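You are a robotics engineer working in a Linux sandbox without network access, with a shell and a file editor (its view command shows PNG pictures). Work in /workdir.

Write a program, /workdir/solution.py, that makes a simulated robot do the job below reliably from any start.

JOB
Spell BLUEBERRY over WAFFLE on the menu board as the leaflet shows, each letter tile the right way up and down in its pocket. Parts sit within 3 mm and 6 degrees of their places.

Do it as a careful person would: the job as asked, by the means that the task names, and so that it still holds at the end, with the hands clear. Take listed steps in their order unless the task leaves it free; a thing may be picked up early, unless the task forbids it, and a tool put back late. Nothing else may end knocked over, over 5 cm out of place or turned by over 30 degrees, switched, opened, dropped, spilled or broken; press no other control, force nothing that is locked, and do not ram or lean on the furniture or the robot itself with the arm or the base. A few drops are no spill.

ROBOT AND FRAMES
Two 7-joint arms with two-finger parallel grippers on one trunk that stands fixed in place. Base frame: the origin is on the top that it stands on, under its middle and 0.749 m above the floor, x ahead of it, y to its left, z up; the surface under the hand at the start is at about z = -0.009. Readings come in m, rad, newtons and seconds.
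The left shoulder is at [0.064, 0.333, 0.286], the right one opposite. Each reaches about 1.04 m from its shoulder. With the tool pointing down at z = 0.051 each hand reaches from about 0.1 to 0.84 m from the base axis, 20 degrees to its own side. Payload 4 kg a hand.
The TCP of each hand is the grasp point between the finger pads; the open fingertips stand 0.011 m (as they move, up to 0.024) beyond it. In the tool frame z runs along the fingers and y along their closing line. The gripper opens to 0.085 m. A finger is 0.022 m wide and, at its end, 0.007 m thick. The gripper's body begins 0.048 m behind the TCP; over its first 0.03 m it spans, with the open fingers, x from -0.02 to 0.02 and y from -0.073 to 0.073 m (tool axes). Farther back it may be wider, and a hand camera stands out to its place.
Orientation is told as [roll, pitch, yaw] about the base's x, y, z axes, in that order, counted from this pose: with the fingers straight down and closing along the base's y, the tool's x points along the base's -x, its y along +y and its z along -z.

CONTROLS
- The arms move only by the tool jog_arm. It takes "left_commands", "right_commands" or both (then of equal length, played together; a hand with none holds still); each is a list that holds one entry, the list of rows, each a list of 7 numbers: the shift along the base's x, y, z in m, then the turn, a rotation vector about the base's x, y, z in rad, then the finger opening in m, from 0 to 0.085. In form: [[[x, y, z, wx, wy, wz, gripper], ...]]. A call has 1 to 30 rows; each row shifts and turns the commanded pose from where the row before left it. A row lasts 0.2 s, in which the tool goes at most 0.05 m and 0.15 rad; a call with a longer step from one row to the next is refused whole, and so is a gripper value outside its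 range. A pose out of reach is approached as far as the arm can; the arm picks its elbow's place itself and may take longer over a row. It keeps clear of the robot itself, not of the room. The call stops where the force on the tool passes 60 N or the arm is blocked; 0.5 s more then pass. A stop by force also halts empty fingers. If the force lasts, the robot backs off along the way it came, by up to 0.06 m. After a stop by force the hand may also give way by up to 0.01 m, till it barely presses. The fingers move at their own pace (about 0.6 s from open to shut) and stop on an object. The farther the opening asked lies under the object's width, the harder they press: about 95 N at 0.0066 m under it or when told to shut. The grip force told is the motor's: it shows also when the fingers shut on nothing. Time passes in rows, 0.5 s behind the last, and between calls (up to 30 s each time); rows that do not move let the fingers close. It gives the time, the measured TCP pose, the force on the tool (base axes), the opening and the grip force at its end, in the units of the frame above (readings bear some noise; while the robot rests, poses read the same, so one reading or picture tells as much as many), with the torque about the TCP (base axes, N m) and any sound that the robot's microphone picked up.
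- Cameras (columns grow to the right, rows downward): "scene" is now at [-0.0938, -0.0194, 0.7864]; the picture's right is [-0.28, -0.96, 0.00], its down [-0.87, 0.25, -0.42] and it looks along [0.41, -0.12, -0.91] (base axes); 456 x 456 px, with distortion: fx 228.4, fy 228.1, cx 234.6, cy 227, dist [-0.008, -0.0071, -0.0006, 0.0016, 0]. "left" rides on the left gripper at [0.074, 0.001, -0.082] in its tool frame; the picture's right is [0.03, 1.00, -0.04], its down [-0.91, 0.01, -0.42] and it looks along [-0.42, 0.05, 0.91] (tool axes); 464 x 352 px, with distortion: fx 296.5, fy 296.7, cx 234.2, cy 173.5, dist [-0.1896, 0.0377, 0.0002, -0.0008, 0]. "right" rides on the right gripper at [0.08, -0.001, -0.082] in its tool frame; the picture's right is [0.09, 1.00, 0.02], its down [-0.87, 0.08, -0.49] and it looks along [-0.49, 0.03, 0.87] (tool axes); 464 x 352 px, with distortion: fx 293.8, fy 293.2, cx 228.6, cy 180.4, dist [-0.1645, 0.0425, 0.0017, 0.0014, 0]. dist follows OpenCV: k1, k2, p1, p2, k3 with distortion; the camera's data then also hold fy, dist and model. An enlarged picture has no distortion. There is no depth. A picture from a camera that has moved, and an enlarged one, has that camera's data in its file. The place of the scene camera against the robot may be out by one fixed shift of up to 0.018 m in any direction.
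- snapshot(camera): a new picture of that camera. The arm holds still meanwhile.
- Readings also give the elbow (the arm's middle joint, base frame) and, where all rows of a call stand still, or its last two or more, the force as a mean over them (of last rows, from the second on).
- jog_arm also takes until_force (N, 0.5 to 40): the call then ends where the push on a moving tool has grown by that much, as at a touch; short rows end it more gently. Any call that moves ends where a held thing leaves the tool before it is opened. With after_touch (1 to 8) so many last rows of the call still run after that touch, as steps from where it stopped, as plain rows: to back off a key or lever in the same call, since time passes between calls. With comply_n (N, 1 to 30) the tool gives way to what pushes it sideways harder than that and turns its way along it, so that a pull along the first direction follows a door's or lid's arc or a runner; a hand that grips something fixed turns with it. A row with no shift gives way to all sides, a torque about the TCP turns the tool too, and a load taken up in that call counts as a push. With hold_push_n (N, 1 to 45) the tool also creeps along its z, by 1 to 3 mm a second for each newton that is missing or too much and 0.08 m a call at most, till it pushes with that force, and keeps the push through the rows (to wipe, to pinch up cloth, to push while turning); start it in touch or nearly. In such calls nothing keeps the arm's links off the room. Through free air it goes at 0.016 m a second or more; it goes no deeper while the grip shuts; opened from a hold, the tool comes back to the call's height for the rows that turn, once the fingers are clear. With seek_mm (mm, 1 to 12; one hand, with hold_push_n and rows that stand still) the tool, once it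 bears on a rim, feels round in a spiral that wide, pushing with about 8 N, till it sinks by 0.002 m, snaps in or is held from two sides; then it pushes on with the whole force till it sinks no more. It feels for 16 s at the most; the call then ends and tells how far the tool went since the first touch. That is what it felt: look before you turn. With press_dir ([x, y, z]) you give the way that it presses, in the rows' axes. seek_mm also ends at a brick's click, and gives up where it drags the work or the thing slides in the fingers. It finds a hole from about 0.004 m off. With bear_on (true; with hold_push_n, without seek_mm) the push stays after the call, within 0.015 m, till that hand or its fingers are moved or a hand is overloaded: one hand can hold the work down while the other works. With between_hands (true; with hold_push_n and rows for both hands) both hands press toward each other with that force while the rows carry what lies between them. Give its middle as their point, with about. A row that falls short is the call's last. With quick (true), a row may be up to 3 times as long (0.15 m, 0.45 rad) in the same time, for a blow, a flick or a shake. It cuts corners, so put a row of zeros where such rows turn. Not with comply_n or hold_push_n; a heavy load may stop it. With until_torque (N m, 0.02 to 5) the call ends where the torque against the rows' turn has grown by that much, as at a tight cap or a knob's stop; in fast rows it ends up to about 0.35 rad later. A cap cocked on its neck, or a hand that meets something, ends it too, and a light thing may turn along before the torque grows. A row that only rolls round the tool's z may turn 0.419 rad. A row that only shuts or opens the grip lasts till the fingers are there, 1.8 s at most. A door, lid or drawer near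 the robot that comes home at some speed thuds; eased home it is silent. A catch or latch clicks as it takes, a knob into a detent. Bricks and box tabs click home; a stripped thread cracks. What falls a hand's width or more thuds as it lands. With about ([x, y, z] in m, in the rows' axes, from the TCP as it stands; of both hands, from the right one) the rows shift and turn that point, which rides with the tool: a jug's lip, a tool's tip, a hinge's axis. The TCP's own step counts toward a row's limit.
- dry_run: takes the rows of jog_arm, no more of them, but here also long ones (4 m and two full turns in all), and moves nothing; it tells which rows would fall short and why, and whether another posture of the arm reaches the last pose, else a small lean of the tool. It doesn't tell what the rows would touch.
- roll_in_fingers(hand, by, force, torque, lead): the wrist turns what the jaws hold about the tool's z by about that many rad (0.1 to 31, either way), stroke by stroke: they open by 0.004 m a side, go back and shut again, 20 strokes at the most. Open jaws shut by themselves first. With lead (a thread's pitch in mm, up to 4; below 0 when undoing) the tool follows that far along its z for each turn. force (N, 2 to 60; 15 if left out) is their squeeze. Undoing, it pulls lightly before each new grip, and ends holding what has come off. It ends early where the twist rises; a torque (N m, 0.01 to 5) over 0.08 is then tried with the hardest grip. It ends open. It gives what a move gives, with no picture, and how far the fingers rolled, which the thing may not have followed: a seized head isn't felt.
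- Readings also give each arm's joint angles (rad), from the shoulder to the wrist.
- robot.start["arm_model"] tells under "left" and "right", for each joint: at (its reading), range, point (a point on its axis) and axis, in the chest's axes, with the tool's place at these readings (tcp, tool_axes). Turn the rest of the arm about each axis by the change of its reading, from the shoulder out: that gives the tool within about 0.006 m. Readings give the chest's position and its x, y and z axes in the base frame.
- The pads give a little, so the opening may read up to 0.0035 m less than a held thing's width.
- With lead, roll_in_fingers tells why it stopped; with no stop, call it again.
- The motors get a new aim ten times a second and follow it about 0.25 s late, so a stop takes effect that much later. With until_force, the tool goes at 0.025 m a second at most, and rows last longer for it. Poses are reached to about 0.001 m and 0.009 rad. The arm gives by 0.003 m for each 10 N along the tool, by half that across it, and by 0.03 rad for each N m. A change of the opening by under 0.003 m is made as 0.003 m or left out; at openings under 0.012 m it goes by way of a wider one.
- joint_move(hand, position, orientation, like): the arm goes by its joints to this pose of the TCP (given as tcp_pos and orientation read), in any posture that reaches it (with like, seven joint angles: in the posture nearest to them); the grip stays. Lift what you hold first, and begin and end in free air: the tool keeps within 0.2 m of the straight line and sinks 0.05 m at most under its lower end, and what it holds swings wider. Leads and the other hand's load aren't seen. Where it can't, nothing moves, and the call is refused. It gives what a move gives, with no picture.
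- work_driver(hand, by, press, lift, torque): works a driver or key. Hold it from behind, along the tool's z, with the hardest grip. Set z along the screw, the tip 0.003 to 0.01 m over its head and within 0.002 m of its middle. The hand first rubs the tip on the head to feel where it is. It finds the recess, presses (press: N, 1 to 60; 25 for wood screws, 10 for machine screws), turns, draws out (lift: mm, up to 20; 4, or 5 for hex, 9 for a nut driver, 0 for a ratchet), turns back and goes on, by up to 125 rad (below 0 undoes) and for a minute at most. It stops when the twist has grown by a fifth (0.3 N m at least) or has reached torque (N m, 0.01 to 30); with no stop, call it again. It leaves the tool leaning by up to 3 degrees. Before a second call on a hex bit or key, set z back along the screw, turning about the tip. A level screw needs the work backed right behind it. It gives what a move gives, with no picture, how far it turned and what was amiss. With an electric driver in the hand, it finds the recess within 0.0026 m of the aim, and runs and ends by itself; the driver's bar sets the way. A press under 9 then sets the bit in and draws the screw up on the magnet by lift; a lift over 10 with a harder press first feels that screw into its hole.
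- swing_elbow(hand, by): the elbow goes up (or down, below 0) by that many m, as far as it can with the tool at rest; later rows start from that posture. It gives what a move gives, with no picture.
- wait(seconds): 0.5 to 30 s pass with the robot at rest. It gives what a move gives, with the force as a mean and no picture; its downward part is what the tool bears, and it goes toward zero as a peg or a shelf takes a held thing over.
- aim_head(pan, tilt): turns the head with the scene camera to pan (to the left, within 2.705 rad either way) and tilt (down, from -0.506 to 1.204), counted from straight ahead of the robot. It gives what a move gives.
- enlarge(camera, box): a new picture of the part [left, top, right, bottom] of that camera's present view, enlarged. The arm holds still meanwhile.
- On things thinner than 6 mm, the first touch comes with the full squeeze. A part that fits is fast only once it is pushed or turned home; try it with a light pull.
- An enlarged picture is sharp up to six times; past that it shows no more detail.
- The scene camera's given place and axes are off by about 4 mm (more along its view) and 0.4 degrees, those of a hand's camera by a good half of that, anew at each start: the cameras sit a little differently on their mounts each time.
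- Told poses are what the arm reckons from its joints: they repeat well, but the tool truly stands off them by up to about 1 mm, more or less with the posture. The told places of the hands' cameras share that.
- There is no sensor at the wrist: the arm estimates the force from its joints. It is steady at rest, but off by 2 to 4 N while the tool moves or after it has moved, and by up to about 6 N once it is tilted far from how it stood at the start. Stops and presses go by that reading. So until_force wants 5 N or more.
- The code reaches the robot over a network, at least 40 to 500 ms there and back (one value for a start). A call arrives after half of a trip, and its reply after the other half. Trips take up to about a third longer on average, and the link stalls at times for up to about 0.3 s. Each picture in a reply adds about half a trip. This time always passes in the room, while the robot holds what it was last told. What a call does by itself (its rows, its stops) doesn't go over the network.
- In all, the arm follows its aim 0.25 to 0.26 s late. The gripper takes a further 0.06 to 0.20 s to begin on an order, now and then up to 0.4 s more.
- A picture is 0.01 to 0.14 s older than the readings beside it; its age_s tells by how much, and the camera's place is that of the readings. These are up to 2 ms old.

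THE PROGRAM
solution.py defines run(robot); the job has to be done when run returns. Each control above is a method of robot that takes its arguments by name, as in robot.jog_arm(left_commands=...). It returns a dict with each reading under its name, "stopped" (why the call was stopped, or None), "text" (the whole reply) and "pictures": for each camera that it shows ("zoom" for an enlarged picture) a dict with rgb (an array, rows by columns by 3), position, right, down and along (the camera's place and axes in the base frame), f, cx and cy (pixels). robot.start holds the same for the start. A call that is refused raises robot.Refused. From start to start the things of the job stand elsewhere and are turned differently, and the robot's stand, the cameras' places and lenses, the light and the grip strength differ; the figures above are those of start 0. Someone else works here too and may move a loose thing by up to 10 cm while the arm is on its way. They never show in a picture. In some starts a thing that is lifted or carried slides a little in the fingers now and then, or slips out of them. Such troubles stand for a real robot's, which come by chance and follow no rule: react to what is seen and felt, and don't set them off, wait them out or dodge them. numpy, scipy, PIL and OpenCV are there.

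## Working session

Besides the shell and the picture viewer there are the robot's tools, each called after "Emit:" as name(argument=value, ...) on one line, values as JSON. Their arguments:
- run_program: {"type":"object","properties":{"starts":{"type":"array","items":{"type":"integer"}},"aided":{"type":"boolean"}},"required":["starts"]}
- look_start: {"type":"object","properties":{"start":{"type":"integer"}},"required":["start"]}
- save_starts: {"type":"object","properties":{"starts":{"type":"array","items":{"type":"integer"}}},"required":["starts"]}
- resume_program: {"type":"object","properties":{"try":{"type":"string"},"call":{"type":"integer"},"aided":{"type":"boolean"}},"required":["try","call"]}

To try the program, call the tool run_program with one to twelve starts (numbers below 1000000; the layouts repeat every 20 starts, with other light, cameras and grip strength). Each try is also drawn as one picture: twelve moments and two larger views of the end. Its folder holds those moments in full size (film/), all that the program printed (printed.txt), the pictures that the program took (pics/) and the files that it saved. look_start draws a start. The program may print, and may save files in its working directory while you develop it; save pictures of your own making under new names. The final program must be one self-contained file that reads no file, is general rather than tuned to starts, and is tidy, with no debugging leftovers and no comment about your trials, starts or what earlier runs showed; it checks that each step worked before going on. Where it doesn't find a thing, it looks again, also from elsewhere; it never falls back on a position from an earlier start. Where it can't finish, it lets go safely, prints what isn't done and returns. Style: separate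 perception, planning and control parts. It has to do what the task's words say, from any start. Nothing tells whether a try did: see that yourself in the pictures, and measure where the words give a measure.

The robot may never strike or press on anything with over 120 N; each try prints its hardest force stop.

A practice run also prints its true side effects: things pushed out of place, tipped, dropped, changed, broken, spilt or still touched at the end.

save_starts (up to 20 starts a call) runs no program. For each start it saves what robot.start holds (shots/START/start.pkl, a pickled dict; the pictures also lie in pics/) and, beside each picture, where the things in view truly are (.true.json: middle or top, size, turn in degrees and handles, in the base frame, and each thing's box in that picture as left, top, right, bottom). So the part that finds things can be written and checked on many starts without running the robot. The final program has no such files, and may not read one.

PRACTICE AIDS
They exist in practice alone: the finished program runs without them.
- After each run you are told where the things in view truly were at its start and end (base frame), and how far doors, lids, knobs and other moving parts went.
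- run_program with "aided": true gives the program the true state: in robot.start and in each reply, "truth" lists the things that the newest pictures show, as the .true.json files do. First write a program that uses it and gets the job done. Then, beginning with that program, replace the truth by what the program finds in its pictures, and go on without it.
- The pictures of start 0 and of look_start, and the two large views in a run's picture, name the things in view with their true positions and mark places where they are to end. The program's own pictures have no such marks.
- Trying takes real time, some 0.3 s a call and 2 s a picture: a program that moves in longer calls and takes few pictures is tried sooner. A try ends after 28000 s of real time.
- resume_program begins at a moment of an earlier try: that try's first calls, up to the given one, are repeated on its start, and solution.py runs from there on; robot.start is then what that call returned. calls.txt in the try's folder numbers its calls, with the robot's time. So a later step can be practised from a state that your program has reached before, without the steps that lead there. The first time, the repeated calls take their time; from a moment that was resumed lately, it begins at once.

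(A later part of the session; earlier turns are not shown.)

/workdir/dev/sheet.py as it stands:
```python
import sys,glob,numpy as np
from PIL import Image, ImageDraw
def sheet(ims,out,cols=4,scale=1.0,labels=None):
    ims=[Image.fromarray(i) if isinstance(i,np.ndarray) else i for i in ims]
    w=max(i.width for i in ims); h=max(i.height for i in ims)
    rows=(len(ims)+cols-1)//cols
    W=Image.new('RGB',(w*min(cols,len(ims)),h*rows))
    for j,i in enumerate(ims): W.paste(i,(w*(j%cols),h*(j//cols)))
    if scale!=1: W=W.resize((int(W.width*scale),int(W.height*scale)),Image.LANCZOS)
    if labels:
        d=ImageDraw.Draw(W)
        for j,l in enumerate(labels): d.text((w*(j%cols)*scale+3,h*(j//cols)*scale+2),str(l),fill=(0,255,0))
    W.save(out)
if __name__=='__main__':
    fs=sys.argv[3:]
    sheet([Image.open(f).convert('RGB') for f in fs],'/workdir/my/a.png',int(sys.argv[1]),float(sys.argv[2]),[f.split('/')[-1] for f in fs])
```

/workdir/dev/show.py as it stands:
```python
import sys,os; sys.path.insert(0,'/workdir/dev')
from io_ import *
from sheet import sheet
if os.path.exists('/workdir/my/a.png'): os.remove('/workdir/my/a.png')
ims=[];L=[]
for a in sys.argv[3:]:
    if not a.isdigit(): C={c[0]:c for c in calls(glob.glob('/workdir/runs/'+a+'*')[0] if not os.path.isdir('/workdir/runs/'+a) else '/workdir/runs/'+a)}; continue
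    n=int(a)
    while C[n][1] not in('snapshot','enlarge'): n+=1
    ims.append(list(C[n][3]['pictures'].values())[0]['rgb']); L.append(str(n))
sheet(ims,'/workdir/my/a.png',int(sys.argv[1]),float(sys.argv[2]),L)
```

```bash
cd /workdir && cat > dev/seg.sh <<'E'
#!/bin/bash
awk -v a=$2 -v b=$3 '/^  #/{c=substr($1,2)+0} c>=a&&c<=b&&/^\. (tiles|new|MOVE|PRINT|seat|held|blank|ink|CHAOS|pressed)/{if($2=="tiles"&&$NF=="gone"){printf "[%s %s] ",c,$3}else print c,$0}' /workdir/runs/$1/log.txt | cut -c1-${4:-330}
E
chmod +x dev/seg.sh; dev/seg.sh 017_start127 214 390; echo; dev/seg.sh 017_start127 1755 1800; echo; dev/seg.sh 017_start129 1293 1441; sed -i 's/ else .\/workdir\/runs\/.+a)}; continue/ else "\/workdir\/runs\/"+a,min(N),max(N)+20)}; continue/; s/^ims=\[\];L=\[\]/ims=[];L=[]; N=[int(a) for a in sys.argv[3:] if a.isdigit()]/' dev/show.py;  python3 dev/show.py 3 1 017_start129 1294 1297 1300 1303 1669 017_start127 1758
```

```text
214 . CHAOS [186.3 -1.5 62.4]
216 . new tile E [0.39 -0.209 0.00797] 152 1.21e-06
216 . tiles E gone E
216 . PRINT Setback: the left hand lost its tile.
[219 PFFE] [222 PFFE] [225 FPFE] [228 PE] [231 FFPE] [234 PK] [237 PK] [240 EPLK] 244 . new tile B [0.256 -0.224 0.0066] -172 89.6
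[244 PFBKF] 244 . MOVE None B left 0 -112 1 7.7 [0.256 -0.224 0.0066] [0.186 -0.165 0.00603]
[247 P] [250 PE] [253 PK] [256 PK] [259 PLK] [263 PBKF] [267 PK] [274 P] 276 . seat [0.2 -0.7 -0.0 2.8 -3.3 -0.8] [-0.1 -1.4 4.2]
[279 PE] [283 P] [286 K] [289 PFL] [292 P] [295 gone] 298 . new tile B [0.186 -0.166 0.00639] 0.18 89.2
[298 B] 298 . MOVE None B left 0 -45 1 3.77 [0.186 -0.166 0.00639] [0.177 -0.165 0.00797]
[301 gone] [304 gone] [307 B] [310 gone] [317 P] 319 . seat [-0.3 -0.6 0.6 -1.4 -5.6 -1.4] [-1.0 -0.1 4.3]
322 . new tile B [0.176 -0.165 0.00797] 0.0318 1.48e-06
[322 BP] 322 . MOVE 4 B left 0 0 0 0.01 [0.176 -0.165 0.00797] [0.36 0.000765 0.0235]
[325 B] 332 . CHAOS [142.2 -107.2 60.3]
[334 gone] 334 . PRINT Setback: the left hand lost its tile.
[337 PUE] [340 PE] [343 FPE] [346 P] [349 gone] [352 gone] 355 . new tile B [0.189 -0.115 0.0101] -0.0168 89.6
[355 B] 355 . MOVE None B right 3 45 1 4.09 [0.189 -0.115 0.0101] [0.102 0.09 0.00797]
[362 B] 369 . held match 0.95 [0.1 0.3 -0.5 -13.1 -23.5 -6.7]
[369 gone] 371 . seat [-0.1 0.8 1.1 4.8 8.6 6.6] [0.0 0.3 7.4]
374 . new tile B [0.102 0.0911 0.00797] 90.5 8.54e-07
[374 B] 375 . MOVE 4 B right 2 0 0 0.01 [0.102 0.0911 0.00797] [0.365 0.00237 0.0235]
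[378 B] 385 . CHAOS [-54.3 -97.1 61.3]
[387 U] 387 . PRINT Setback: the right hand lost its tile.
[390 BULE] 

1755 . CHAOS [-196.8 79.2 60.1]
[1757 gone] 1757 . PRINT Setback: the left hand lost its tile.
[1760 gone] [1763 REU] [1767 gone] [1771 E] [1774 E] [1777 gone] [1780 gone] [1788 UE] [1791 BLE] [1794 ABUEEFF] 1797 . new tile R [0.425 0.222 0.00797] 157 0
[1797 ELBRAR] 

1293 . CHAOS [-195.2 -1.4 60.9]
[1295 BF] 1295 . PRINT Setback: the right hand lost its tile.
[1298 PUR] [1301 PK] [1304 PLRK] [1307 PR] [1310 PK] [1313 RP] [1316 RPL] [1319 PRK] [1322 PLR] [1330 R] [1336 PR] [1339 PRU] [1342 P] 1342 . blank 0.931 10 [0.465 -0.264 0.0246] [0.0268 0.114 1.0]
1342 . ink 0.0043 0.16
[1348 L] [1349 R] [1350 PLAURK] [1351 gone] [1352 EYTEBWFLU] [1353 T] [1354 E] [1355 EERTW] [1356 AK] [1357 K] [1358 EY] [1359 T] [1362 LPFAK] [1365 gone] [1368 R] [1371 PBALFLEYUK] [1377 TF] [1380 YREW] [1383 TERF] [1388 F] [1392 BPULFTER] [1399 E] [1404 PR] [1407 P] [1413 P] [1416 RPL] [1419 PRK] [1422 PLR] [1429 R] [1435 PR] 
1441 . ink 0.00579 0.16
```

View /workdir/my/a.png

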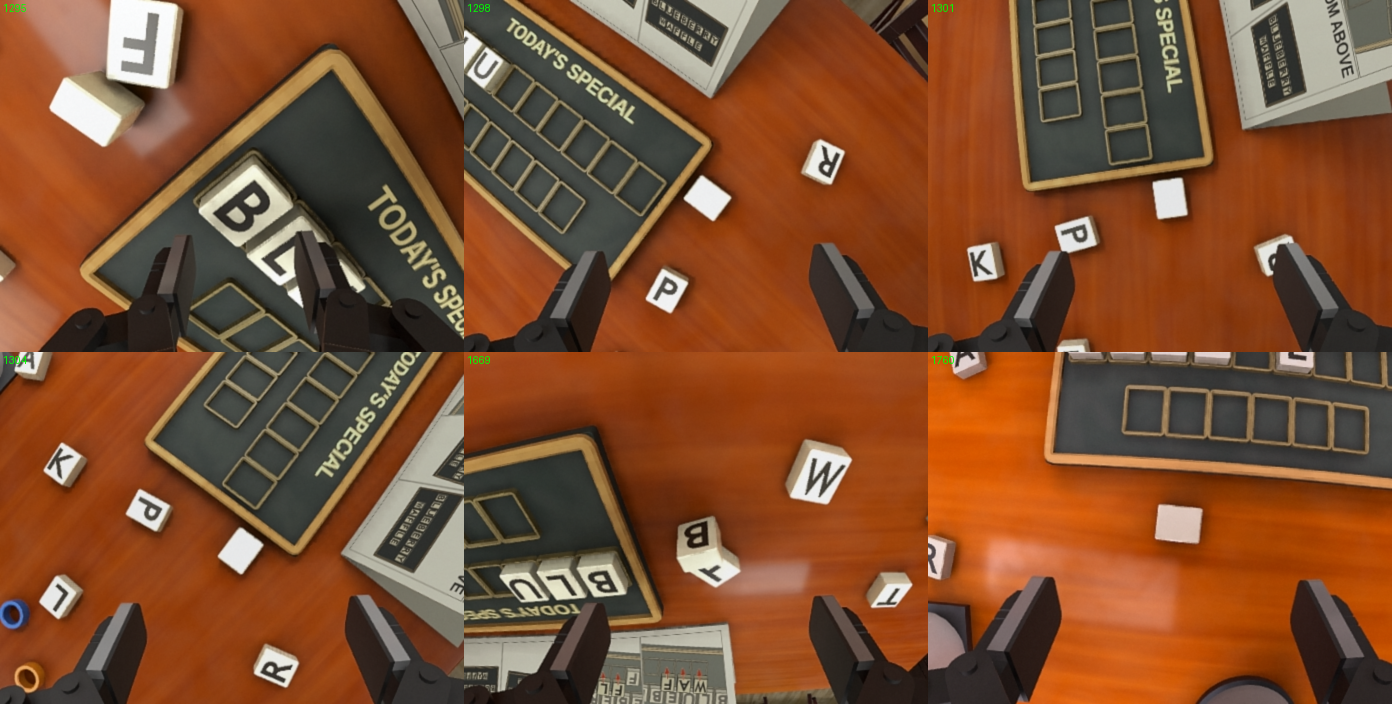

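```bash
cd /workdir && ls && wc -l src/* && cat build.sh chaos.sh && df -h . && du -sh runs
```

```text
build.sh
chaos.sh
dev
my
pics
runs
shots
solution.py
src
start0
   101 src/10_head.py
    94 src/20_geometry.py
    90 src/25_robot.py
   167 src/30_view.py
   156 src/31_tiles.py
    92 src/32_blanks.py
   144 src/33_board.py
    60 src/34_calibrate.py
   302 src/35_world.py
   151 src/40_routes.py
   248 src/41_moves.py
   141 src/50_arms.py
    49 src/51_pilot.py
   138 src/52_scout.py
   226 src/53_handler.py
  2159 total
#!/bin/bash
cd /workdir && cat src/*.py dev/spy.py > solution.py && python3 -c "import ast;ast.parse(open('solution.py').read())" && wc -l solution.py
#!/bin/bash
cd /workdir && cat src/*.py dev/spy.py dev/chaos.py > solution.py && python3 -c "import ast;ast.parse(open('solution.py').read())" && wc -l solution.py
Filesystem      Size  Used Avail Use% Mounted on
/dev/vda        252G  8.3G   73G  11% /
6.8G	runs
```

```bash
cd /workdir && cat src/10_head.py src/20_geometry.py src/25_robot.py src/30_view.py
```

```text
"""Spell BLUEBERRY over WAFFLE with letter tiles on the menu board.

Parts, in this order:
  shapes      what the tiles, the board and the leaflet look like
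  geometry    poses and solids
  perception  pictures -> poses of things, and a map that keeps them
  planning    map -> grasps, routes and viewpoints that are clear and in reach
  control     moving the arms, and the job itself, step by checked step

Poses are 4 x 4 matrices in the base frame; lengths are in m unless marked MM.
"""
import copy
import itertools
from collections import Counter, namedtuple
from contextlib import suppress
from functools import lru_cache

import cv2
import numpy as np
from scipy.ndimage import gaussian_filter1d
from scipy.optimize import least_squares
from scipy.spatial import ConvexHull
from scipy.spatial.transform import Rotation

# =============================================================================
# Shapes
# =============================================================================
# Nominal sizes. The whole set is some percent larger or smaller; that scale is
# measured. In a thing's own frame x runs along the writing, y up the letters
# and z out of the face.

MM = 0.001
WORDS = ("BLUEBERRY", "WAFFLE")
SPELLING = "".join(WORDS)  # also the leaflet's order of work

TILE = np.array([32, 40, 18]) * MM  # origin: middle of the lettered face
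TILE_MIDDLE = np.array([0, 0, -TILE[2] / 2])

BOARD = np.array([380, 210, 22]) * MM  # origin: middle of the slate's surface
SLATE_HEIGHT = 16 * MM
FRAME_WIDTH = 8 * MM
RIM_HEIGHT = 6 * MM
RIM_OUTER = np.array([19.5, 23.5]) * MM  # half sizes
RIM_INNER = np.array([16.4, 20.4]) * MM
RIM_CHAMFER = np.array([1.25, 1.45]) * MM  # wide, deep
POCKETS = np.array([
    [(i - (len(word) - 1) / 2) * 2 * RIM_OUTER[0], row, 0]
    for word, row in zip(WORDS, (18 * MM, -52 * MM)) for i in range(len(word))])

# The leaflet stands like a tent. Its corners in widths, from the middle of its front foot.
LEAFLET = np.array([(x, y, z) for x in (-0.5, 0.5) for y, z in ((0, 0), (0.36, 0.635), (0.46, 0))])

# Letter outlines in mm, ink to the left of the line; "|" begins a hole.
# K, P and T are known only so that they are not taken for other letters.
GLYPHS = {
    "A": "-13.1,-14.5 -7.9,-14.5 -4.8,-6.4 4.8,-6.5 8,-14.6 13.2,-14.6 1.8,14.4 -1.8,14.5"
         "| 2.8,-1.5 -2.8,-1.4 -0.1,5.6",
    "B": "-10.1,-14.4 0,-14.4 4.5,-13.8 7.8,-11.9 9.6,-9.2 10.1,-6.2 9.6,-3.5 8.2,-1.1 5.1,1.1"
         " 6.6,2.6 7.5,4.5 7.8,6.8 7.2,9.6 5.5,12 2.6,13.8 -1.5,14.4 -10.1,14.4"
         "| -0.7,-2.4 1.6,-2.6 3.2,-3.3 4.2,-4.5 4.5,-6.3 3.7,-8 2.1,-9 -0.1,-9.4 -4.7,-9.4"
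         " -4.7,-2.3"
         "| -2.1,9.3 0.1,9.1 1.2,8.4 2.1,7.3 2,5.1 1.2,3.8 -0.6,2.9 -4.7,2.6 -4.6,9.3",
    "E": "-8.7,-14.5 8.7,-14.5 8.7,-9.4 -3.2,-9.4 -3.2,-2.4 8,-2.4 7.9,2.7 -3.2,2.7 -3.2,9.3"
         " 8.3,9.3 8.3,14.5 -8.8,14.5",
    "F": "-8.1,14.4 -8.1,-14.4 -2.6,-14.4 -2.5,-1.7 8.1,-1.7 8.1,3.3 -2.5,3.3 -2.5,9.4 8.2,9.4"
         " 8.2,14.5",
    "K": "-13.1,-14.4 -7.6,-14.4 -7.5,-2 5.3,-14.4 12.9,-14.3 -2.8,0.8 9.8,14.4 2.8,14.4"
         " -7.5,3.2 -7.6,14.4 -13,14.4",
    "L": "-8.9,-14.4 9,-14.4 9,-9.4 -3.4,-9.4 -3.4,14.5 -8.9,14.5",
    "P": "-0.1,14.5 -9.4,14.5 -9.3,-14.5 -3.9,-14.6 -3.9,-2.8 -0.1,-2.6 3.5,-2.1 6.9,-0.4"
         " 8.9,2.6 9.5,5.8 9,9 7.2,11.9 4.1,13.8"
         "| -0.6,9.4 2.3,9 3.6,7.4 3.8,5.9 3.4,3.9 1.4,2.5 -3.9,2.4 -3.8,9.3",
    "R": "-11.6,-14.4 -6.1,-14.4 -6.1,-2.8 -4.9,-2.6 -3.1,-3.1 -0.6,-5.5 5.2,-14.5 11.7,-14.5"
         " 4.3,-3.3 2.3,-0.9 4.6,1.4 5.5,3.6 5.9,5.8 5.3,9.3 3.4,12 0,13.9 -4.4,14.5 -11.5,14.4"
         "| -2.2,9.2 -0.3,8.2 0.3,6.3 0.1,4.8 -0.6,3.6 -2.2,2.7 -6.1,2.4 -6,9.6",
    "T": "-12.3,9.5 -2.7,9.4 -2.8,-14.5 2.8,-14.5 2.8,9.4 12.3,9.4 12.2,14.4 -12.1,14.4",
    "U": "7,14.6 7,-2.8 6.8,-5.3 5.9,-7.2 4.4,-8.4 2.3,-9.2 0,-9.5 -2.4,-9.3 -4.3,-8.4 -5.9,-7.2"
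         " -6.8,-5.4 -7.1,-2.8 -7,14.6 -12.5,14.6 -12.5,-3 -11.6,-8 -9,-11.7 -4.7,-14 -0.1,-14.6"
         " 5,-13.8 9.1,-11.6 11.7,-7.7 12.5,-3 12.5,14.6",
    "W": "-6.2,-14.4 -5,-14.3 0,6.4 5,-14.3 6.2,-14.3 13.2,14.7 9.7,14.7 5.7,-2.4 1.5,14.7"
         " -1.5,14.7 -5.6,-2.6 -9.7,14.7 -13.2,14.7",
    "Y": "6.8,14.4 0,5.5 -6.7,14.5 -13.2,14.5 -2.6,0.5 -2.6,-14.4 2.6,-14.4 2.6,0.5 13.1,14.4",
}

# Straight edges of the board's heading in mm, paint to the left of the line.
HEADING = (
    "-100.7,80.4 -100.7,69.5 | -93.7,85 -104.5,85 | -96.6,69.2 -96.6,80.4 | -71.9,83.9 -71.9,69.5"
    "| -70.9,68.2 -65,68.2 | -67.9,72.7 -67.9,80.2 | -63.7,84.9 -70.6,84.9 | -50.5,83.9 -55.8,69.4"
    "| -40.7,71.7 -45,83.4 | -40.6,84 -35.9,76.3 | -35.4,74.7 -35.4,69.3 | -31.3,69.5 -31.3,74.5"
    "| -30.8,76.1 -26.9,82.7 | 19.8,83.7 19.8,70 | 27.4,84.9 20.8,84.9 | 35.7,83.9 35.7,69.6"
    "| 47.2,84.9 36.9,84.9 | 38.6,68.2 48.4,68.2 | 68.4,83.3 68.4,69.8 | 72.4,69.9 72.4,83.2"
    "| 79.9,83.9 74.6,69.5 | 89.8,70.7 85.2,83.5 | 92,83.7 92,69.5 | 95.9,72.5 95.9,83.3"
    "| 93,68.2 103.3,68.2 | 103.3,71.4 96.9,71.4")


def outlines(text):
    """The lines of a GLYPHS entry or of HEADING as arrays of (x, y) in m."""
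    return [np.array([point.split(",") for point in line.split()], float) * MM
            for line in text.split("|")]


# =============================================================================
# Geometry
# =============================================================================

UP = np.array([0.0, 0.0, 1.0])
TOOL_DOWN = np.diag([-1.0, 1.0, -1.0])
SIDES = ("left", "right")


def unit(v):
    return v / np.maximum(np.linalg.norm(v, axis=-1, keepdims=True), 1e-12)


def wrap(angle):
    return (angle + np.pi) % (2 * np.pi) - np.pi


def bearing(angle):
    return np.array([np.cos(angle), np.sin(angle), 0.0])


def turn(rotvec):
    return Rotation.from_rotvec(rotvec).as_matrix()


def frame(position=(0, 0, 0), axes=np.eye(3)):
    pose = np.eye(4)
    pose[:3, :3], pose[:3, 3] = axes, position
    return pose


def flat(x, y, z, yaw):
    return frame((x, y, z), turn(UP * yaw))


def inverse(pose):
    return frame(-pose[:3, 3] @ pose[:3, :3], pose[:3, :3].T)


def apply(pose, points):
    return np.asarray(points) @ pose[:3, :3].T + pose[:3, 3]


def shifted(pose, by):
    return frame(pose[:3, 3] + by, pose[:3, :3])


def at_height(pose, z):
    return shifted(pose, UP * (z - pose[2, 3]))


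def yaw_of(pose):
    return np.arctan2(pose[1, 0] - pose[0, 1], pose[0, 0] + pose[1, 1])


def tilt_of(pose):
    return np.arccos(np.clip(pose[2, 2], -1, 1))


def step_between(a, b):
    """Shift and rotation vector, in base axes, that lead from pose a to pose b."""
    return b[:3, 3] - a[:3, 3], Rotation.from_matrix(b[:3, :3] @ a[:3, :3].T).as_rotvec()


def near(a, b, distance, angle=np.inf):
    shift, rotvec = step_between(a, b)
    return np.linalg.norm(shift) < distance and np.linalg.norm(rotvec) < angle


def corners(half):
    return np.array(list(itertools.product((-1, 1), repeat=3))) * half


class Box(namedtuple("Box", "pose half")):
    def distance(self, points):
        over = np.abs(apply(inverse(self.pose), points)) - self.half
        return np.linalg.norm(np.maximum(over, 0), axis=-1) + np.minimum(over.max(axis=-1), 0)

    def corners(self):
        return apply(self.pose, corners(self.half))


class Capsule(namedtuple("Capsule", "start end radius")):
    def distance(self, points):
        axis = self.end - self.start
        along = np.clip((points - self.start) @ axis / (axis @ axis), 0, 1)
        return np.linalg.norm(points - self.start - along[..., None] * axis, axis=-1) - self.radius


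class Convex(namedtuple("Convex", "planes")):
    def distance(self, points):
        return (points @ self.planes[:, :3].T + self.planes[:, 3]).max(axis=-1)


# =============================================================================
# Geometry: the robot's own shape
# =============================================================================
# Balls are rows of x, y, z and radius.

FULL_OPENING = 0.085
PAD = np.array([22, 7.5, 37]) * MM
CAMERA_PLACE = np.array([0.078, 0, -0.082])  # in the tool frame, near enough for planning
CAMERA_AXIS = np.array([-0.45, 0, 0.89])
WRIST_BALLS = np.array([(0, 0, z, 0.041) for z in (-0.09, -0.11, -0.13)]
                       + [(0, 0, z, 0.05) for z in np.linspace(-0.16, -0.31, 6)]
                       + [(0.05, y, -0.158, 0.027) for y in (-0.03, 0, 0.03)]
                       + [(*CAMERA_PLACE, 0.022), (0.06, 0, -0.115, 0.025)])
HEAD_MAST = Capsule(np.array([0, 0, 0.10]), np.array([-0.16, 0, 0.83]), 0.04)
HEAD_PLATE = Box(frame((-0.02, 0, 0.095)), np.array([0.097, 0.028, 0.012]))
HEAD_POST = (HEAD_MAST, HEAD_PLATE, Capsule(np.array([0, 0, -0.02]), np.array([0, 0, 0.06]), 0.057))
HEAD_MAST_BALLS = np.c_[np.linspace(HEAD_MAST.start, HEAD_MAST.end, 30), np.full(30, 0.024)]


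def fingertip(opening):
    """How far the fingers stand beyond the TCP."""
    return np.interp(opening, (0.01, 0.03, 0.04, 0.05, 0.07, 0.085),
                     (0.0243, 0.0239, 0.0229, 0.0212, 0.0165, 0.011))


def hand_balls(opening):
    """The fingers and their links, in the tool frame."""
    tip, inner, thick = fingertip(opening), opening / 2, PAD[1] / 2
    balls = [(x, inner + y, tip, 0) for x in np.linspace(-0.5, 0.5, 7) * PAD[0] for y in (0, PAD[1])]
    balls += [(x, inner + thick, tip - z, thick) for z in np.linspace(thick, PAD[2], 7)
              for x in np.linspace(-1, 1, 4) * (PAD[0] / 2 - thick)]
    balls += [(0, inner + 0.007, tip - 0.018, 0.007), (0, inner + 0.01, tip - 0.029, 0.01),
              (0, inner + 0.011, tip - 0.042, 0.014), (0, inner + 0.016, tip - 0.055, 0.017),
              (0, inner / 2 + 0.032, -0.06, 0.02), (0, 0.052, -0.085, 0.02)]
    return np.r_[balls, np.array(balls) * [1, -1, 1, 1]]


def placed(pose, balls):
    return np.c_[apply(pose, balls[:, :3]), balls[:, 3]]


Posture = namedtuple("Posture", "angles tool joints jacobian")


class Chain:
    """The joints of one arm."""

    def __init__(self, model, chest):
        self.zero = np.array(model["at"])
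        self.limits = np.array(model["range"])
        self.limits[6] += (-0.2, 0.2)  # the elbow gives way for the last bit of roll
        self.points = apply(chest, model["point"])
        self.axes = unit(np.array(model["axis"]) @ chest[:3, :3].T)
        tool_axes = Rotation.from_matrix(np.array(model["tool_axes"]).T).as_matrix()
        self.tool = chest @ frame(model["tcp"], tool_axes)
        self.foot = self.points[0] * [1, 1, 0]
        self.hand_length = np.linalg.norm(self.tool[:3, 3] - self.points[5])
        self.stand = (Box(frame(self.foot - 0.01 * UP), np.array([0.051, 0.051, 0.01])),
                      Capsule(self.foot - (0.02, 0, 0), self.foot - (0.02, 0, -0.08), 0.042),
                      Capsule(self.foot, self.foot + 0.28 * UP, 0.048),
                      Capsule(self.foot + 0.27 * UP, self.foot + 0.4 * UP, 0.075))

    def posture(self, angles):
        pose, joints, axes = np.eye(4), [], []
        turns = turn(self.axes * (angles - self.zero)[:, None])
        for point, axis, axis_turn in zip(self.points, self.axes, turns):
            joints.append(apply(pose, point))
            axes.append(pose[:3, :3] @ axis)
            pose = pose @ frame(point - axis_turn @ point, axis_turn)
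        tool, joints, axes = pose @ self.tool, np.array(joints), np.array(axes)
        return Posture(angles, tool, joints, np.c_[np.cross(axes, tool[:3, 3] - joints), axes].T)

    def reach(self, posture, tool, steps=2):
        """The posture that gives this tool pose with the least motion, as the robot picks it."""
        for _ in range(steps):
            jacobian, error = posture.jacobian, np.concatenate(step_between(posture.tool, tool))
            change = jacobian.T @ np.linalg.solve(jacobian @ jacobian.T + 1e-5 * np.eye(6), error)
            posture = self.posture(posture.angles + np.clip(change, -0.5, 0.5))
        return posture

    def slack(self, angles):
        """How far the joints are from their nearest limit."""
        return min((angles - self.limits[:, 0]).min(), (self.limits[:, 1] - angles).min())

    def link_balls(self, posture):
        knees = np.r_[[self.foot], posture.joints[[1, 3, 5]]]
        points = np.concatenate([np.linspace(a, b, 14) for a, b in zip(knees, knees[1:])])
        return np.c_[points, np.full(len(points), 0.052)]


# =============================================================================
# Perception: pictures and edges
# =============================================================================

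class View:
    """A picture with its camera model.

    `fix` corrects the camera's told pose; `robot_balls` are the robot's parts that may be in view.
    """

    def __init__(self, camera, picture, fix, robot_balls):
        self.camera = camera
        self.rgb = np.asarray(picture["rgb"], np.float32)
        self.grey = cv2.GaussianBlur(cv2.cvtColor(self.rgb, cv2.COLOR_RGB2GRAY), (0, 0), 0.6)
        self.pale = np.log(cv2.GaussianBlur(self.rgb.min(axis=2), (0, 0), 0.6) + 30)
        self.size = np.array(self.grey.shape[::-1])
        self.focal = np.array([picture["f"], picture.get("fy", picture["f"])], float)
        self.centre = np.array([picture["cx"], picture["cy"]], float)
        self.dist = np.array(picture.get("dist", np.zeros(5)), float)
        axes = np.column_stack([picture["right"], picture["down"], picture["along"]])
        self.told = frame(picture["position"], Rotation.from_matrix(axes).as_matrix())
        self.pose = self.told @ fix
        self.covered = np.zeros(self.grey.shape, np.uint8)
        local = apply(inverse(self.pose), robot_balls[:, :3])
        distances = np.linalg.norm(local, axis=1)
        for k in np.nonzero(local[:, 2] > 0.58 * distances)[0]:
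            radius = self.focal[0] * robot_balls[k, 3] / local[k, 2] + 3
            cv2.circle(self.covered, self.project(robot_balls[k, :3]).astype(int), int(radius), 1, -1)

    @property
    def eye(self):
        return self.pose[:3, 3]

    def project(self, points):
        local = apply(inverse(self.pose), points)
        xy = local[..., :2] / np.maximum(local[..., 2:], 0.005)
        x, y = xy[..., 0], xy[..., 1]
        k1, k2, p1, p2, k3 = self.dist
        r2 = np.minimum(x * x + y * y, 2.0)
        radial = 1 + r2 * (k1 + r2 * (k2 + r2 * k3))
        bent = np.stack([x * radial + 2 * p1 * x * y + p2 * (r2 + 2 * x * x),
                         y * radial + 2 * p2 * x * y + p1 * (r2 + 2 * y * y)], axis=-1)
        return bent * self.focal + self.centre

    def ideal(self, pixels):
        """Pixels as points of the plane z = 1 before the camera."""
        (fx, fy), (cx, cy) = self.focal, self.centre
        matrix = np.array([[fx, 0, cx], [0, fy, cy], [0, 0, 1]])
        pixels = np.array(pixels, float).reshape(-1, 1, 2)
        return cv2.undistortPointsIter(pixels, matrix, self.dist, None, None, (1, 20, 0))[:, 0]

    def on_level(self, pixels, z):
        """Where the pixels' rays meet the level z."""
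        rays = np.insert(self.ideal(pixels), 2, 1, axis=1) @ self.pose[:3, :3].T
        return self.eye + rays * ((z - self.eye[2]) / np.minimum(rays[:, 2:], -1e-3))

    def pixel_size(self, point):
        return max((point - self.eye) @ self.pose[:3, 2], 0.02) / self.focal[0]

    def apart(self, a, b):
        """How far the place a lies beside the line of sight to b."""
        return np.linalg.norm(np.cross(a - self.eye, unit(b - self.eye)))

    def without(self, boxes):
        """This view, less what these boxes hide."""
        view = copy.copy(self)
        view.covered = mask = self.covered.copy()
        for box in boxes:
            points = box.corners()
            if ((points - self.eye) @ self.pose[:3, 2]).min() > 0.005:
                pixels = np.clip(self.project(points), -5000, 5000).astype(np.int32)
                cv2.fillConvexPoly(mask, cv2.convexHull(pixels), 1)
                cv2.polylines(mask, [cv2.convexHull(pixels)], True, 1, 7)
        return view

    def shows(self, points, border=2):
        pixels = self.project(points)
        inside = ((pixels > border) & (pixels < self.size - 1 - border)).all(axis=-1)
        inside &= (points - self.eye) @ self.pose[:3, 2] > 0.02
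        at = np.clip(np.round(pixels), 0, self.size - 1).astype(int)
        return inside & (self.covered[at[..., 1], at[..., 0]] == 0)


def sample(image, pixels):
    """Values of an image at a 2-d array of pixels."""
    return cv2.remap(image, pixels.astype(np.float32), None, cv2.INTER_LINEAR,
                     borderMode=cv2.BORDER_REPLICATE)


def grid(half_x, half_y, step):
    """Points (x, y, 0) in rows of y, symmetric about the origin."""
    xs, ys = (step * np.arange(-int(half / step), int(half / step) + 1) for half in (half_x, half_y))
    return np.stack([*np.meshgrid(xs, ys), np.zeros((len(ys), len(xs)))], axis=-1)


def standardised(values):
    return unit(values - values.mean(axis=-1, keepdims=True))


def along_line(start, end, step, trim=0.0):
    """Points on a line of the plane z = 0, and the direction to its left at each."""
    length = np.linalg.norm(end - start)
    way = (end - start) / length
    count = max(0, int((length - 2 * trim) / step + 1))
    points = (start + end) / 2 + np.outer((np.arange(count) - (count - 1) / 2) * step, way)
    return np.c_[points, np.zeros(count)], np.tile([-way[1], way[0], 0], (count, 1))


def joined(parts):
    return tuple(np.concatenate(part) for part in zip(*parts))


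def find_edges(image, pixels, across, reach):
    """For each pixel: how far along `across` the image falls most steeply, and how steeply."""
    steps = np.arange(-np.ceil(reach.max()) - 2, np.ceil(reach.max()) + 2.1, 0.5)
    profiles = sample(image, pixels[:, None] + steps[:, None] * across[:, None])
    fall = -2 * gaussian_filter1d(profiles, 1.2, axis=1, order=1, mode="nearest")
    favour = np.where(np.abs(steps) <= reach[:, None], 1 - 0.4 * (steps / reach[:, None]) ** 2, 0)
    merit = fall * favour * (fall >= np.roll(fall, 1, 1)) * (fall >= np.roll(fall, -1, 1))
    best = np.clip(merit.argmax(axis=1), 1, len(steps) - 2)
    before, peak, after = (fall[np.arange(len(best)), best + k] for k in (-1, 0, 1))
    between = 0.25 * (before - after) / np.minimum(before - 2 * peak + after, -1e-6)
    return steps[best] + np.clip(between, -0.5, 0.5), np.where(merit.max(axis=1) > 0, peak, 0)


Fit = namedtuple("Fit", "pose points met")  # the edge points in view, and which of them were met


def fit_edges(view, pose, scale, edges, reaches, freedom):
    """Move a thing's pose until its edges lie on those of the picture.

    `edges` holds points of the thing and, in its face, the way to the dark side of each.
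    `reaches` are the search widths of the passes. `freedom` is how far the pose may be off:
    three shifts and three turns in the thing's own axes.
    """
    stiffness = np.diag((0.25 / np.r_[freedom, 0.5]) ** 2)
    moved = np.zeros(7)  # the seventh unknown is how far blur widens the bright side, in pixels
    fit = Fit(pose, np.zeros((1, 3)), np.zeros(1, bool))
    for reach in reaches:
        shown = view.shows(apply(pose, edges[0] * scale), 3)
        if shown.sum() < 12:
            break
        points, dark = edges[0][shown] * scale, edges[1][shown]
        pixels = view.project(apply(pose, points))
        motion = np.stack([view.project(apply(pose, points + d)) - pixels
                           for d in np.eye(3) * 1e-5], axis=2) / 1e-5
        along = np.einsum("nij,nj->ni", motion, np.cross(dark, UP))
        across = unit(along[:, ::-1] * [1, -1])
        across *= np.sign(np.einsum("ni,nij,nj->n", across, motion, dark))[:, None]
        slope = np.einsum("ni,nij->nj", across, motion)
        pixels_per_m = np.einsum("nj,nj->n", slope, dark)
        offset, strength = find_edges(view.grey, pixels, across,
                                      np.clip(reach * pixels_per_m, 1.5, 30))
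        clear = strength > max(1.2, 0.2 * np.median(strength))
        tolerance = np.maximum(0.7, 0.3 * reach * pixels_per_m)
        jacobian = np.c_[slope, np.cross(points, slope), np.ones(len(points))]
        moved[6], step = 0, np.zeros(7)
        for _ in range(6):
            weighted = jacobian.T * clear / (1 + ((offset - jacobian @ step) / tolerance) ** 2) ** 2
            step = np.linalg.solve(weighted @ jacobian + stiffness,
                                   weighted @ offset - stiffness @ moved)
        moved += step
        pose = pose @ frame(step[:3], turn(step[3:6]))
        fit = Fit(pose, points / scale, clear & (np.abs(offset - jacobian @ step) < 1.5 * tolerance))
    return fit
```

```bash
cd /workdir && cat src/52_scout.py
```

```text
# =============================================================================
# Control: looking
# =============================================================================

class Scout:
    """Takes the pictures that the map needs."""

    def __init__(self, world, planner, pilot, cameras):
        self.world, self.planner, self.pilot, self.cameras = world, planner, pilot, cameras

    def views(self, viewpoints, count):
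        """Pictures from the first viewpoints that a hand can get to, one by one as asked for."""
        for side, tool in viewpoints:
            self.pilot.arms[side].opening = FULL_OPENING
            if self.pilot.travel(side, tool):
                yield self.cameras.snapshot(side)
                count -= 1
                if not count:
                    return

    def overviews(self, place, distance, count=1):
        return self.views(self.planner.viewpoints(place, distance, self.pilot.active), count)

    def all_round(self, place, distance):
        """Pictures of a place from above, then slanted ones from all sides."""
        yield from self.overviews(place, distance, 2)
        for facing in FACINGS:
            viewpoints = self.planner.viewpoints(place, 0.22, self.pilot.active, [facing], [-0.3, -0.1])
            yield from self.views(viewpoints, 1)

    def sweep(self, area, by_hand):
        """Pictures that cover these cells of the plan, by hand or from the head."""
        points = PLAN_GRID + self.world.table * UP
        if not by_hand:
            self.pilot.park()
            scene = self.cameras.snapshot("scene")
            area = area & scene.shows(points, 8)
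        while area.sum() * PLAN_STEP ** 2 > 0.01:
            place = densest(area) + self.world.table * UP
            area = area & (np.linalg.norm(points - place, axis=-1) > 0.1)
            for view in self.overviews(place, 0.52) if by_hand else [self.cameras.zoom(scene, place, 0.27)]:
                area = area & ~view.shows(points, 20)
                yield view

    def look(self, side):
        return self.world.see(self.cameras.snapshot(side))

    def while_missing(self, views):
        """Take these pictures into the map for as long as tiles are missing."""
        taken = []
        while self.world.missing() and (view := next(views, None)):
            self.world.see(view)
            taken.append(view)
        return taken

    def search(self, views):
        """Look for missing tiles in these pictures, then all round what looks like a tile there."""
        world = self.world
        places = (place for view in self.while_missing(views) for place in world.blank_places(view))
        tried = []
        while world.missing() and not world.doubt and (place := next(places, None)) is not None:
            if all(np.linalg.norm((place - other)[:2]) > 0.03 for other in tried):
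                tried.append(place)
                around = self.while_missing(self.all_round(place, 0.25))
                if world.missing() and len(around) > 2:
                    world.see_blank(around, place)

    def locate_board(self):
        self.pilot.park()
        scene = self.cameras.snapshot("scene")
        level = self.world.level(SLATE_HEIGHT)
        likely = [pose[:3, 3] for pose, _ in board_guesses(scene, level)[:1]]
        likely.append(scene.on_level(scene.centre, level)[0])
        everywhere = np.ones(PLAN_GRID.shape[:2], bool)
        views = itertools.chain((self.cameras.zoom(scene, place, 0.3) for place in likely),
                                self.sweep(everywhere, by_hand=False), self.sweep(everywhere, by_hand=True))
        if not any(map(self.world.search_board, views)):
            raise Setback("the menu board was not found")

    def locate_leaflet(self):
        self.pilot.park()
        place = apply(self.world.board.pose, (0, BOARD[1] / 2, 0))
        views = itertools.chain([self.cameras.zoom(self.cameras.snapshot("scene"), place, 0.36)],
                                self.overviews(place, 0.55, 4))
        if not any(map(self.world.search_leaflet, views)) and not self.world.leaflet:
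            self.world.shun_behind_board()

    def locate_tiles(self, half_width, half_depth):
        """Look over the table round the board: from the head, then by hand while letters are missing."""
        offsets = np.abs(apply(inverse(self.world.board.pose), PLAN_GRID))
        area = (offsets[..., 0] < half_width) & (offsets[..., 1] < half_depth)
        for view in self.sweep(area, by_hand=False):
            self.world.see(view)
        self.search(self.sweep(area, by_hand=True))

    def locate_lost(self):
        """Look round the place where a tile went missing."""
        place = np.r_[self.world.lost_at[:2], self.world.level(TILE[2])]
        self.search(self.overviews(place, 0.3, 3))
        self.world.lost_at = None

    def look_afresh(self, letter):
        """Doubt what the map holds on a letter's tiles and on what keeps the hands from them."""
        for tile in self.world.loose(letter + BLANK):
            self.world.forget(tile)
        self.locate_leaflet()
        self.locate_tiles(0.7, 0.48)

    def calibrate(self):
        for side in SIDES:
            for viewpoints in self.planner.calibration_views(side):
                for view in self.views(viewpoints, 1):
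                    self.world.see(view)
        self.world.calibrate()

    def survey(self):
        self.locate_board()
        self.locate_leaflet()
        self.locate_tiles(0.58, 0.36)
        self.calibrate()
        self.locate_leaflet()

    def read_board(self):
        """Look closely at both halves of the board; false if it isn't where the map has it."""
        tracked = []
        for x in np.array([-0.25, 0.25]) * BOARD[0]:
            for view in self.overviews(apply(self.world.board.pose, (x, -0.02, 0)), 0.26):
                tracked.append(self.world.track_board(view))
                self.world.see_tiles(view)
        return all(tracked)

    def check_board(self):
        if not self.read_board():
            self.locate_board()
            self.read_board()
        self.world.board_in_doubt = False
```

```bash
cd /workdir && cat src/53_handler.py
```

```text
# =============================================================================
# Control: moving a tile
# =============================================================================

DOWN, ON_CHAMFER = 1.8 * MM, 4.5 * MM  # how far over its seat a tile stops, at the most


class Transfer:
    """One move of one tile, checked step by step."""

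    def __init__(self, move, scout):
        self.move, self.scout = move, scout
        self.world, self.planner, self.pilot = scout.world, scout.planner, scout.pilot
        self.arm, self.tile, self.grip = self.pilot.arms[move.grip.side], move.tile, move.grip
        self.load = None  # the tile's pose in the tool frame while it is held

    def carry_out(self):
        note("MOVE", self.move.pocket, self.tile.letter, *self.grip[:4], self.move.cost, self.move.source[:3, 3], self.move.target[:3, 3])
        try:
            self.approach()
            self.pick()
            self.place(self.move.target, self.move.pocket)
        except Setback:
            if self.load is None or self.arm.holds_something():  # a slip is not the grip's fault
                self.planner.avoid(self.grip)
            self.let_go()
            raise
        finally:
            for tile in self.world.loose(BLANK):
                self.world.forget(tile)
            self.scout.look(self.arm.side)
        self.arm.raise_elbow()

    def hover_over(self, pose):
        hover, descent = self.planner.hover(pose, self.grip), self.planner.descent(pose, self.grip)
        if not self.pilot.travel(self.arm.side, hover, self.load, descent):
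            raise Setback(f"the hand finds no way for the {self.tile.letter}")

    def opening_at(self, pose):
        opening = self.planner.opening(self.planner.room(self.arm.side, self.tile), pose, self.grip)
        if not opening:
            raise Setback(f"the fingers have no room beside the {self.tile.letter}")
        return opening

    def lies_as_planned(self):
        return self.tile in self.world.loose() and near(self.tile.pose, self.move.source, 0.006, 0.1)

    def approach(self):
        """Go over the tile, and see from close by that it lies as the map has it."""
        tile = self.tile
        seen = [tile] if tile.letter == BLANK else []  # such a one has just been seen from all round
        eye = apply(self.planner.hover(tile.pose, self.grip), CAMERA_PLACE)
        if not self.world.faces(eye, tile.pose):
            views = self.scout.all_round(tile.pose[:3, 3], 0.2)
            while self.lies_as_planned() and tile not in seen and (view := next(views, None)):
                seen += self.world.see(view)
        if self.lies_as_planned():
            self.arm.opening = self.opening_at(tile.pose)
            self.hover_over(tile.pose)
            seen += self.scout.look(self.arm.side)
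        if self.lies_as_planned() and tile not in seen:
            self.world.forget(tile)
        if not self.lies_as_planned():
            raise Setback(f"the {tile.letter} does not show where it was")

    def pick(self):
        arm, pose, letter = self.arm, self.tile.pose, self.tile.letter
        tool = pose @ self.grip.tool
        arm.opening = opening = self.opening_at(pose)
        arm.go(shifted(tool, 20 * MM * UP))
        if not arm.feel(tool, 8) and not near(arm.tool, tool, 2.5 * MM, 0.05):
            raise Setback(f"the fingers met something beside the {letter}")
        arm.set_fingers(self.grip.width - 10 * MM)
        if not arm.holds_something() or abs(arm.reading("grip_width") - self.grip.width) > 4 * MM:
            arm.set_fingers(opening)
            raise Setback(f"the fingers did not close on the {letter}")
        self.world.forget(self.tile)
        self.load = inverse(self.grip.tool)
        arm.go(self.planner.hover(pose, self.grip))

    def look_past_load(self, target, pocket):
        """See how the tile sits in the fingers and what lies under it; gives the target anew."""
        world, arm, letter = self.world, self.arm, self.tile.letter
        view = self.scout.cameras.snapshot(arm.side)
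        pose = None if letter == BLANK else world.held_tile(view, letter, arm.tool @ self.load)
        if not arm.holds_something() or (pose is None and pocket is not None):
            raise Setback(f"the {letter} does not show between the fingers")
        if pose is not None:
            self.load = inverse(arm.tool) @ pose
        view = view.without([world.tile_box(arm.tool @ self.load)])
        if pocket is not None and (target := world.sighted_pocket(view, pocket)) is None:
            world.board_in_doubt = True
            raise Setback("the board does not show where it was")
        world.see_tiles(view)
        if not self.planner.room(arm.side).holds_tile(target):
            raise Setback(f"the place of the {letter} is not free")
        return target

    def place(self, target, pocket=None):
        """Carry the tile to a pose on the table or to a pocket, set it down by touch and let go.

        A tile that stays up on a rim's chamfer is pressed. If that is not enough, the next try
        goes the way that the chamfer pushed.
        """
        arm, nudge = self.arm, np.zeros(3)
        self.hover_over(target)
        for allowed in [9 * MM] if pocket is None else [DOWN, DOWN, ON_CHAMFER]:
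            target = self.look_past_load(target, pocket)
            opening = self.opening_at(target if pocket is None else self.world.pocket(pocket))
            tool = shifted(target @ inverse(self.load), nudge)
            arm.go(shifted(tool, 20 * MM * UP))
            free = np.array(arm.reading("ft_force"))
            arm.feel(shifted(tool, -2 * MM * UP), 12)
            note("seat", np.concatenate(step_between(tool, arm.tool)) * 1e3, arm.reading("ft_force") - free)
            if allowed < arm.tool[2, 3] - tool[2, 3] < ON_CHAMFER:
                arm.press(tool)
                note("pressed", np.concatenate(step_between(tool, arm.tool)) * 1e3, arm.reading("ft_force") - free)
            if arm.tool[2, 3] - tool[2, 3] < allowed or not arm.holds_something():
                self.release(opening)
                return
            nudge += 0.5 * MM * unit((arm.reading("ft_force") - free) * [1, 1, 0])
            note("sought", nudge * 1e3)
            self.draw_back()
        self.world.board_in_doubt = pocket is not None
        raise Setback(f"the {self.tile.letter} does not go down")

    def release(self, opening):
        self.world.lost_at = (self.arm.tool @ self.load)[:3, 3]
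        self.load = None
        self.arm.set_fingers(opening)
        self.draw_back()

    def let_go(self):
        """After a setback: set a tile that is still held down on the table, and draw back."""
        arm = self.arm
        self.draw_back()
        if self.load is not None:
            for pose in itertools.islice(self.planner.resting_places(self.move, arm.tool[:3, 3]), 12):
                if self.load is None or not arm.holds_something():
                    break
                with suppress(Setback):
                    self.place(pose)
                self.draw_back()
        if self.load is not None:
            if arm.holds_something():
                arm.feel(at_height(arm.aim, self.world.table), 8)
            self.release(self.grip.width + 6 * MM)

    def draw_back(self):
        height = self.planner.hover(self.move.target, self.grip)[2, 3]
        for _ in range(2):
            if self.arm.aim[2, 3] < height - 5 * MM:
                self.arm.jog(straight(self.arm.aim, at_height(self.arm.aim, height), 0.015))


# =============================================================================
# Control: the job
# =============================================================================

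STEPS_PER_POCKET = 20


class Job:
    """Finds the things, then fills the pockets in the leaflet's order."""

    def __init__(self, robot):
        link = Link(robot)
        arms = {side: Arm(link, side) for side in SIDES}
        self.world = World()
        self.planner = Planner(self.world, {side: arm.chain for side, arm in arms.items()})
        self.pilot = Pilot(arms, self.planner)
        self.scout = Scout(self.world, self.planner, self.pilot, Cameras(link, arms, self.world))

    def open_pockets(self):
        return [number for number in range(len(SPELLING)) if number not in self.world.filled()]

    def step(self, number):
        """Do the next thing that this pocket needs; false if nothing can be done for it."""
        world, letter = self.world, SPELLING[number]
        if world.board_in_doubt or any(world.over_board(tile.pose) for tile in world.loose(letter)):
            self.scout.check_board()
        if world.lost_at is not None:
            self.scout.locate_lost()
        if number in world.filled():
            return True
        move = self.planner.next_move(number, self.pilot.postures())
        if not move:
            self.scout.look_afresh(letter)
            move = number not in world.filled() and self.planner.next_move(number, self.pilot.postures())
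        if move:
            Transfer(move, self.scout).carry_out()
        if number in world.filled():
            self.planner.setbacks.clear()
        return bool(move) or number in world.filled()

    def spell(self):
        self.pilot.park_both()
        self.scout.survey()
        effort = Counter()
        while due := [number for number in self.open_pockets() if effort[number] < STEPS_PER_POCKET]:
            effort[due[0]] += 1
            try:
                if not self.step(due[0]):
                    effort[due[0]] += STEPS_PER_POCKET // 3
                    print(f"No {SPELLING[due[0]]} can be had.")
                if not self.open_pockets():
                    self.scout.check_board()
            except Setback as setback:
                print(f"Setback: {setback}.")

    def report(self):
        for number in self.open_pockets():
            word = WORDS[number >= len(WORDS[0])]
            print(f"Not done: the {SPELLING[number]} of {word}, pocket {number + 1}.")
        if not self.open_pockets():
            print(f"Done: the board reads {' over '.join(WORDS)}.")


def run(robot):
    job = Job(robot)
    for stage in (job.spell, job.pilot.park):
        try:
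            stage()
        except Setback as setback:
            print(f"Stopped: {setback}.")
    job.report()
```

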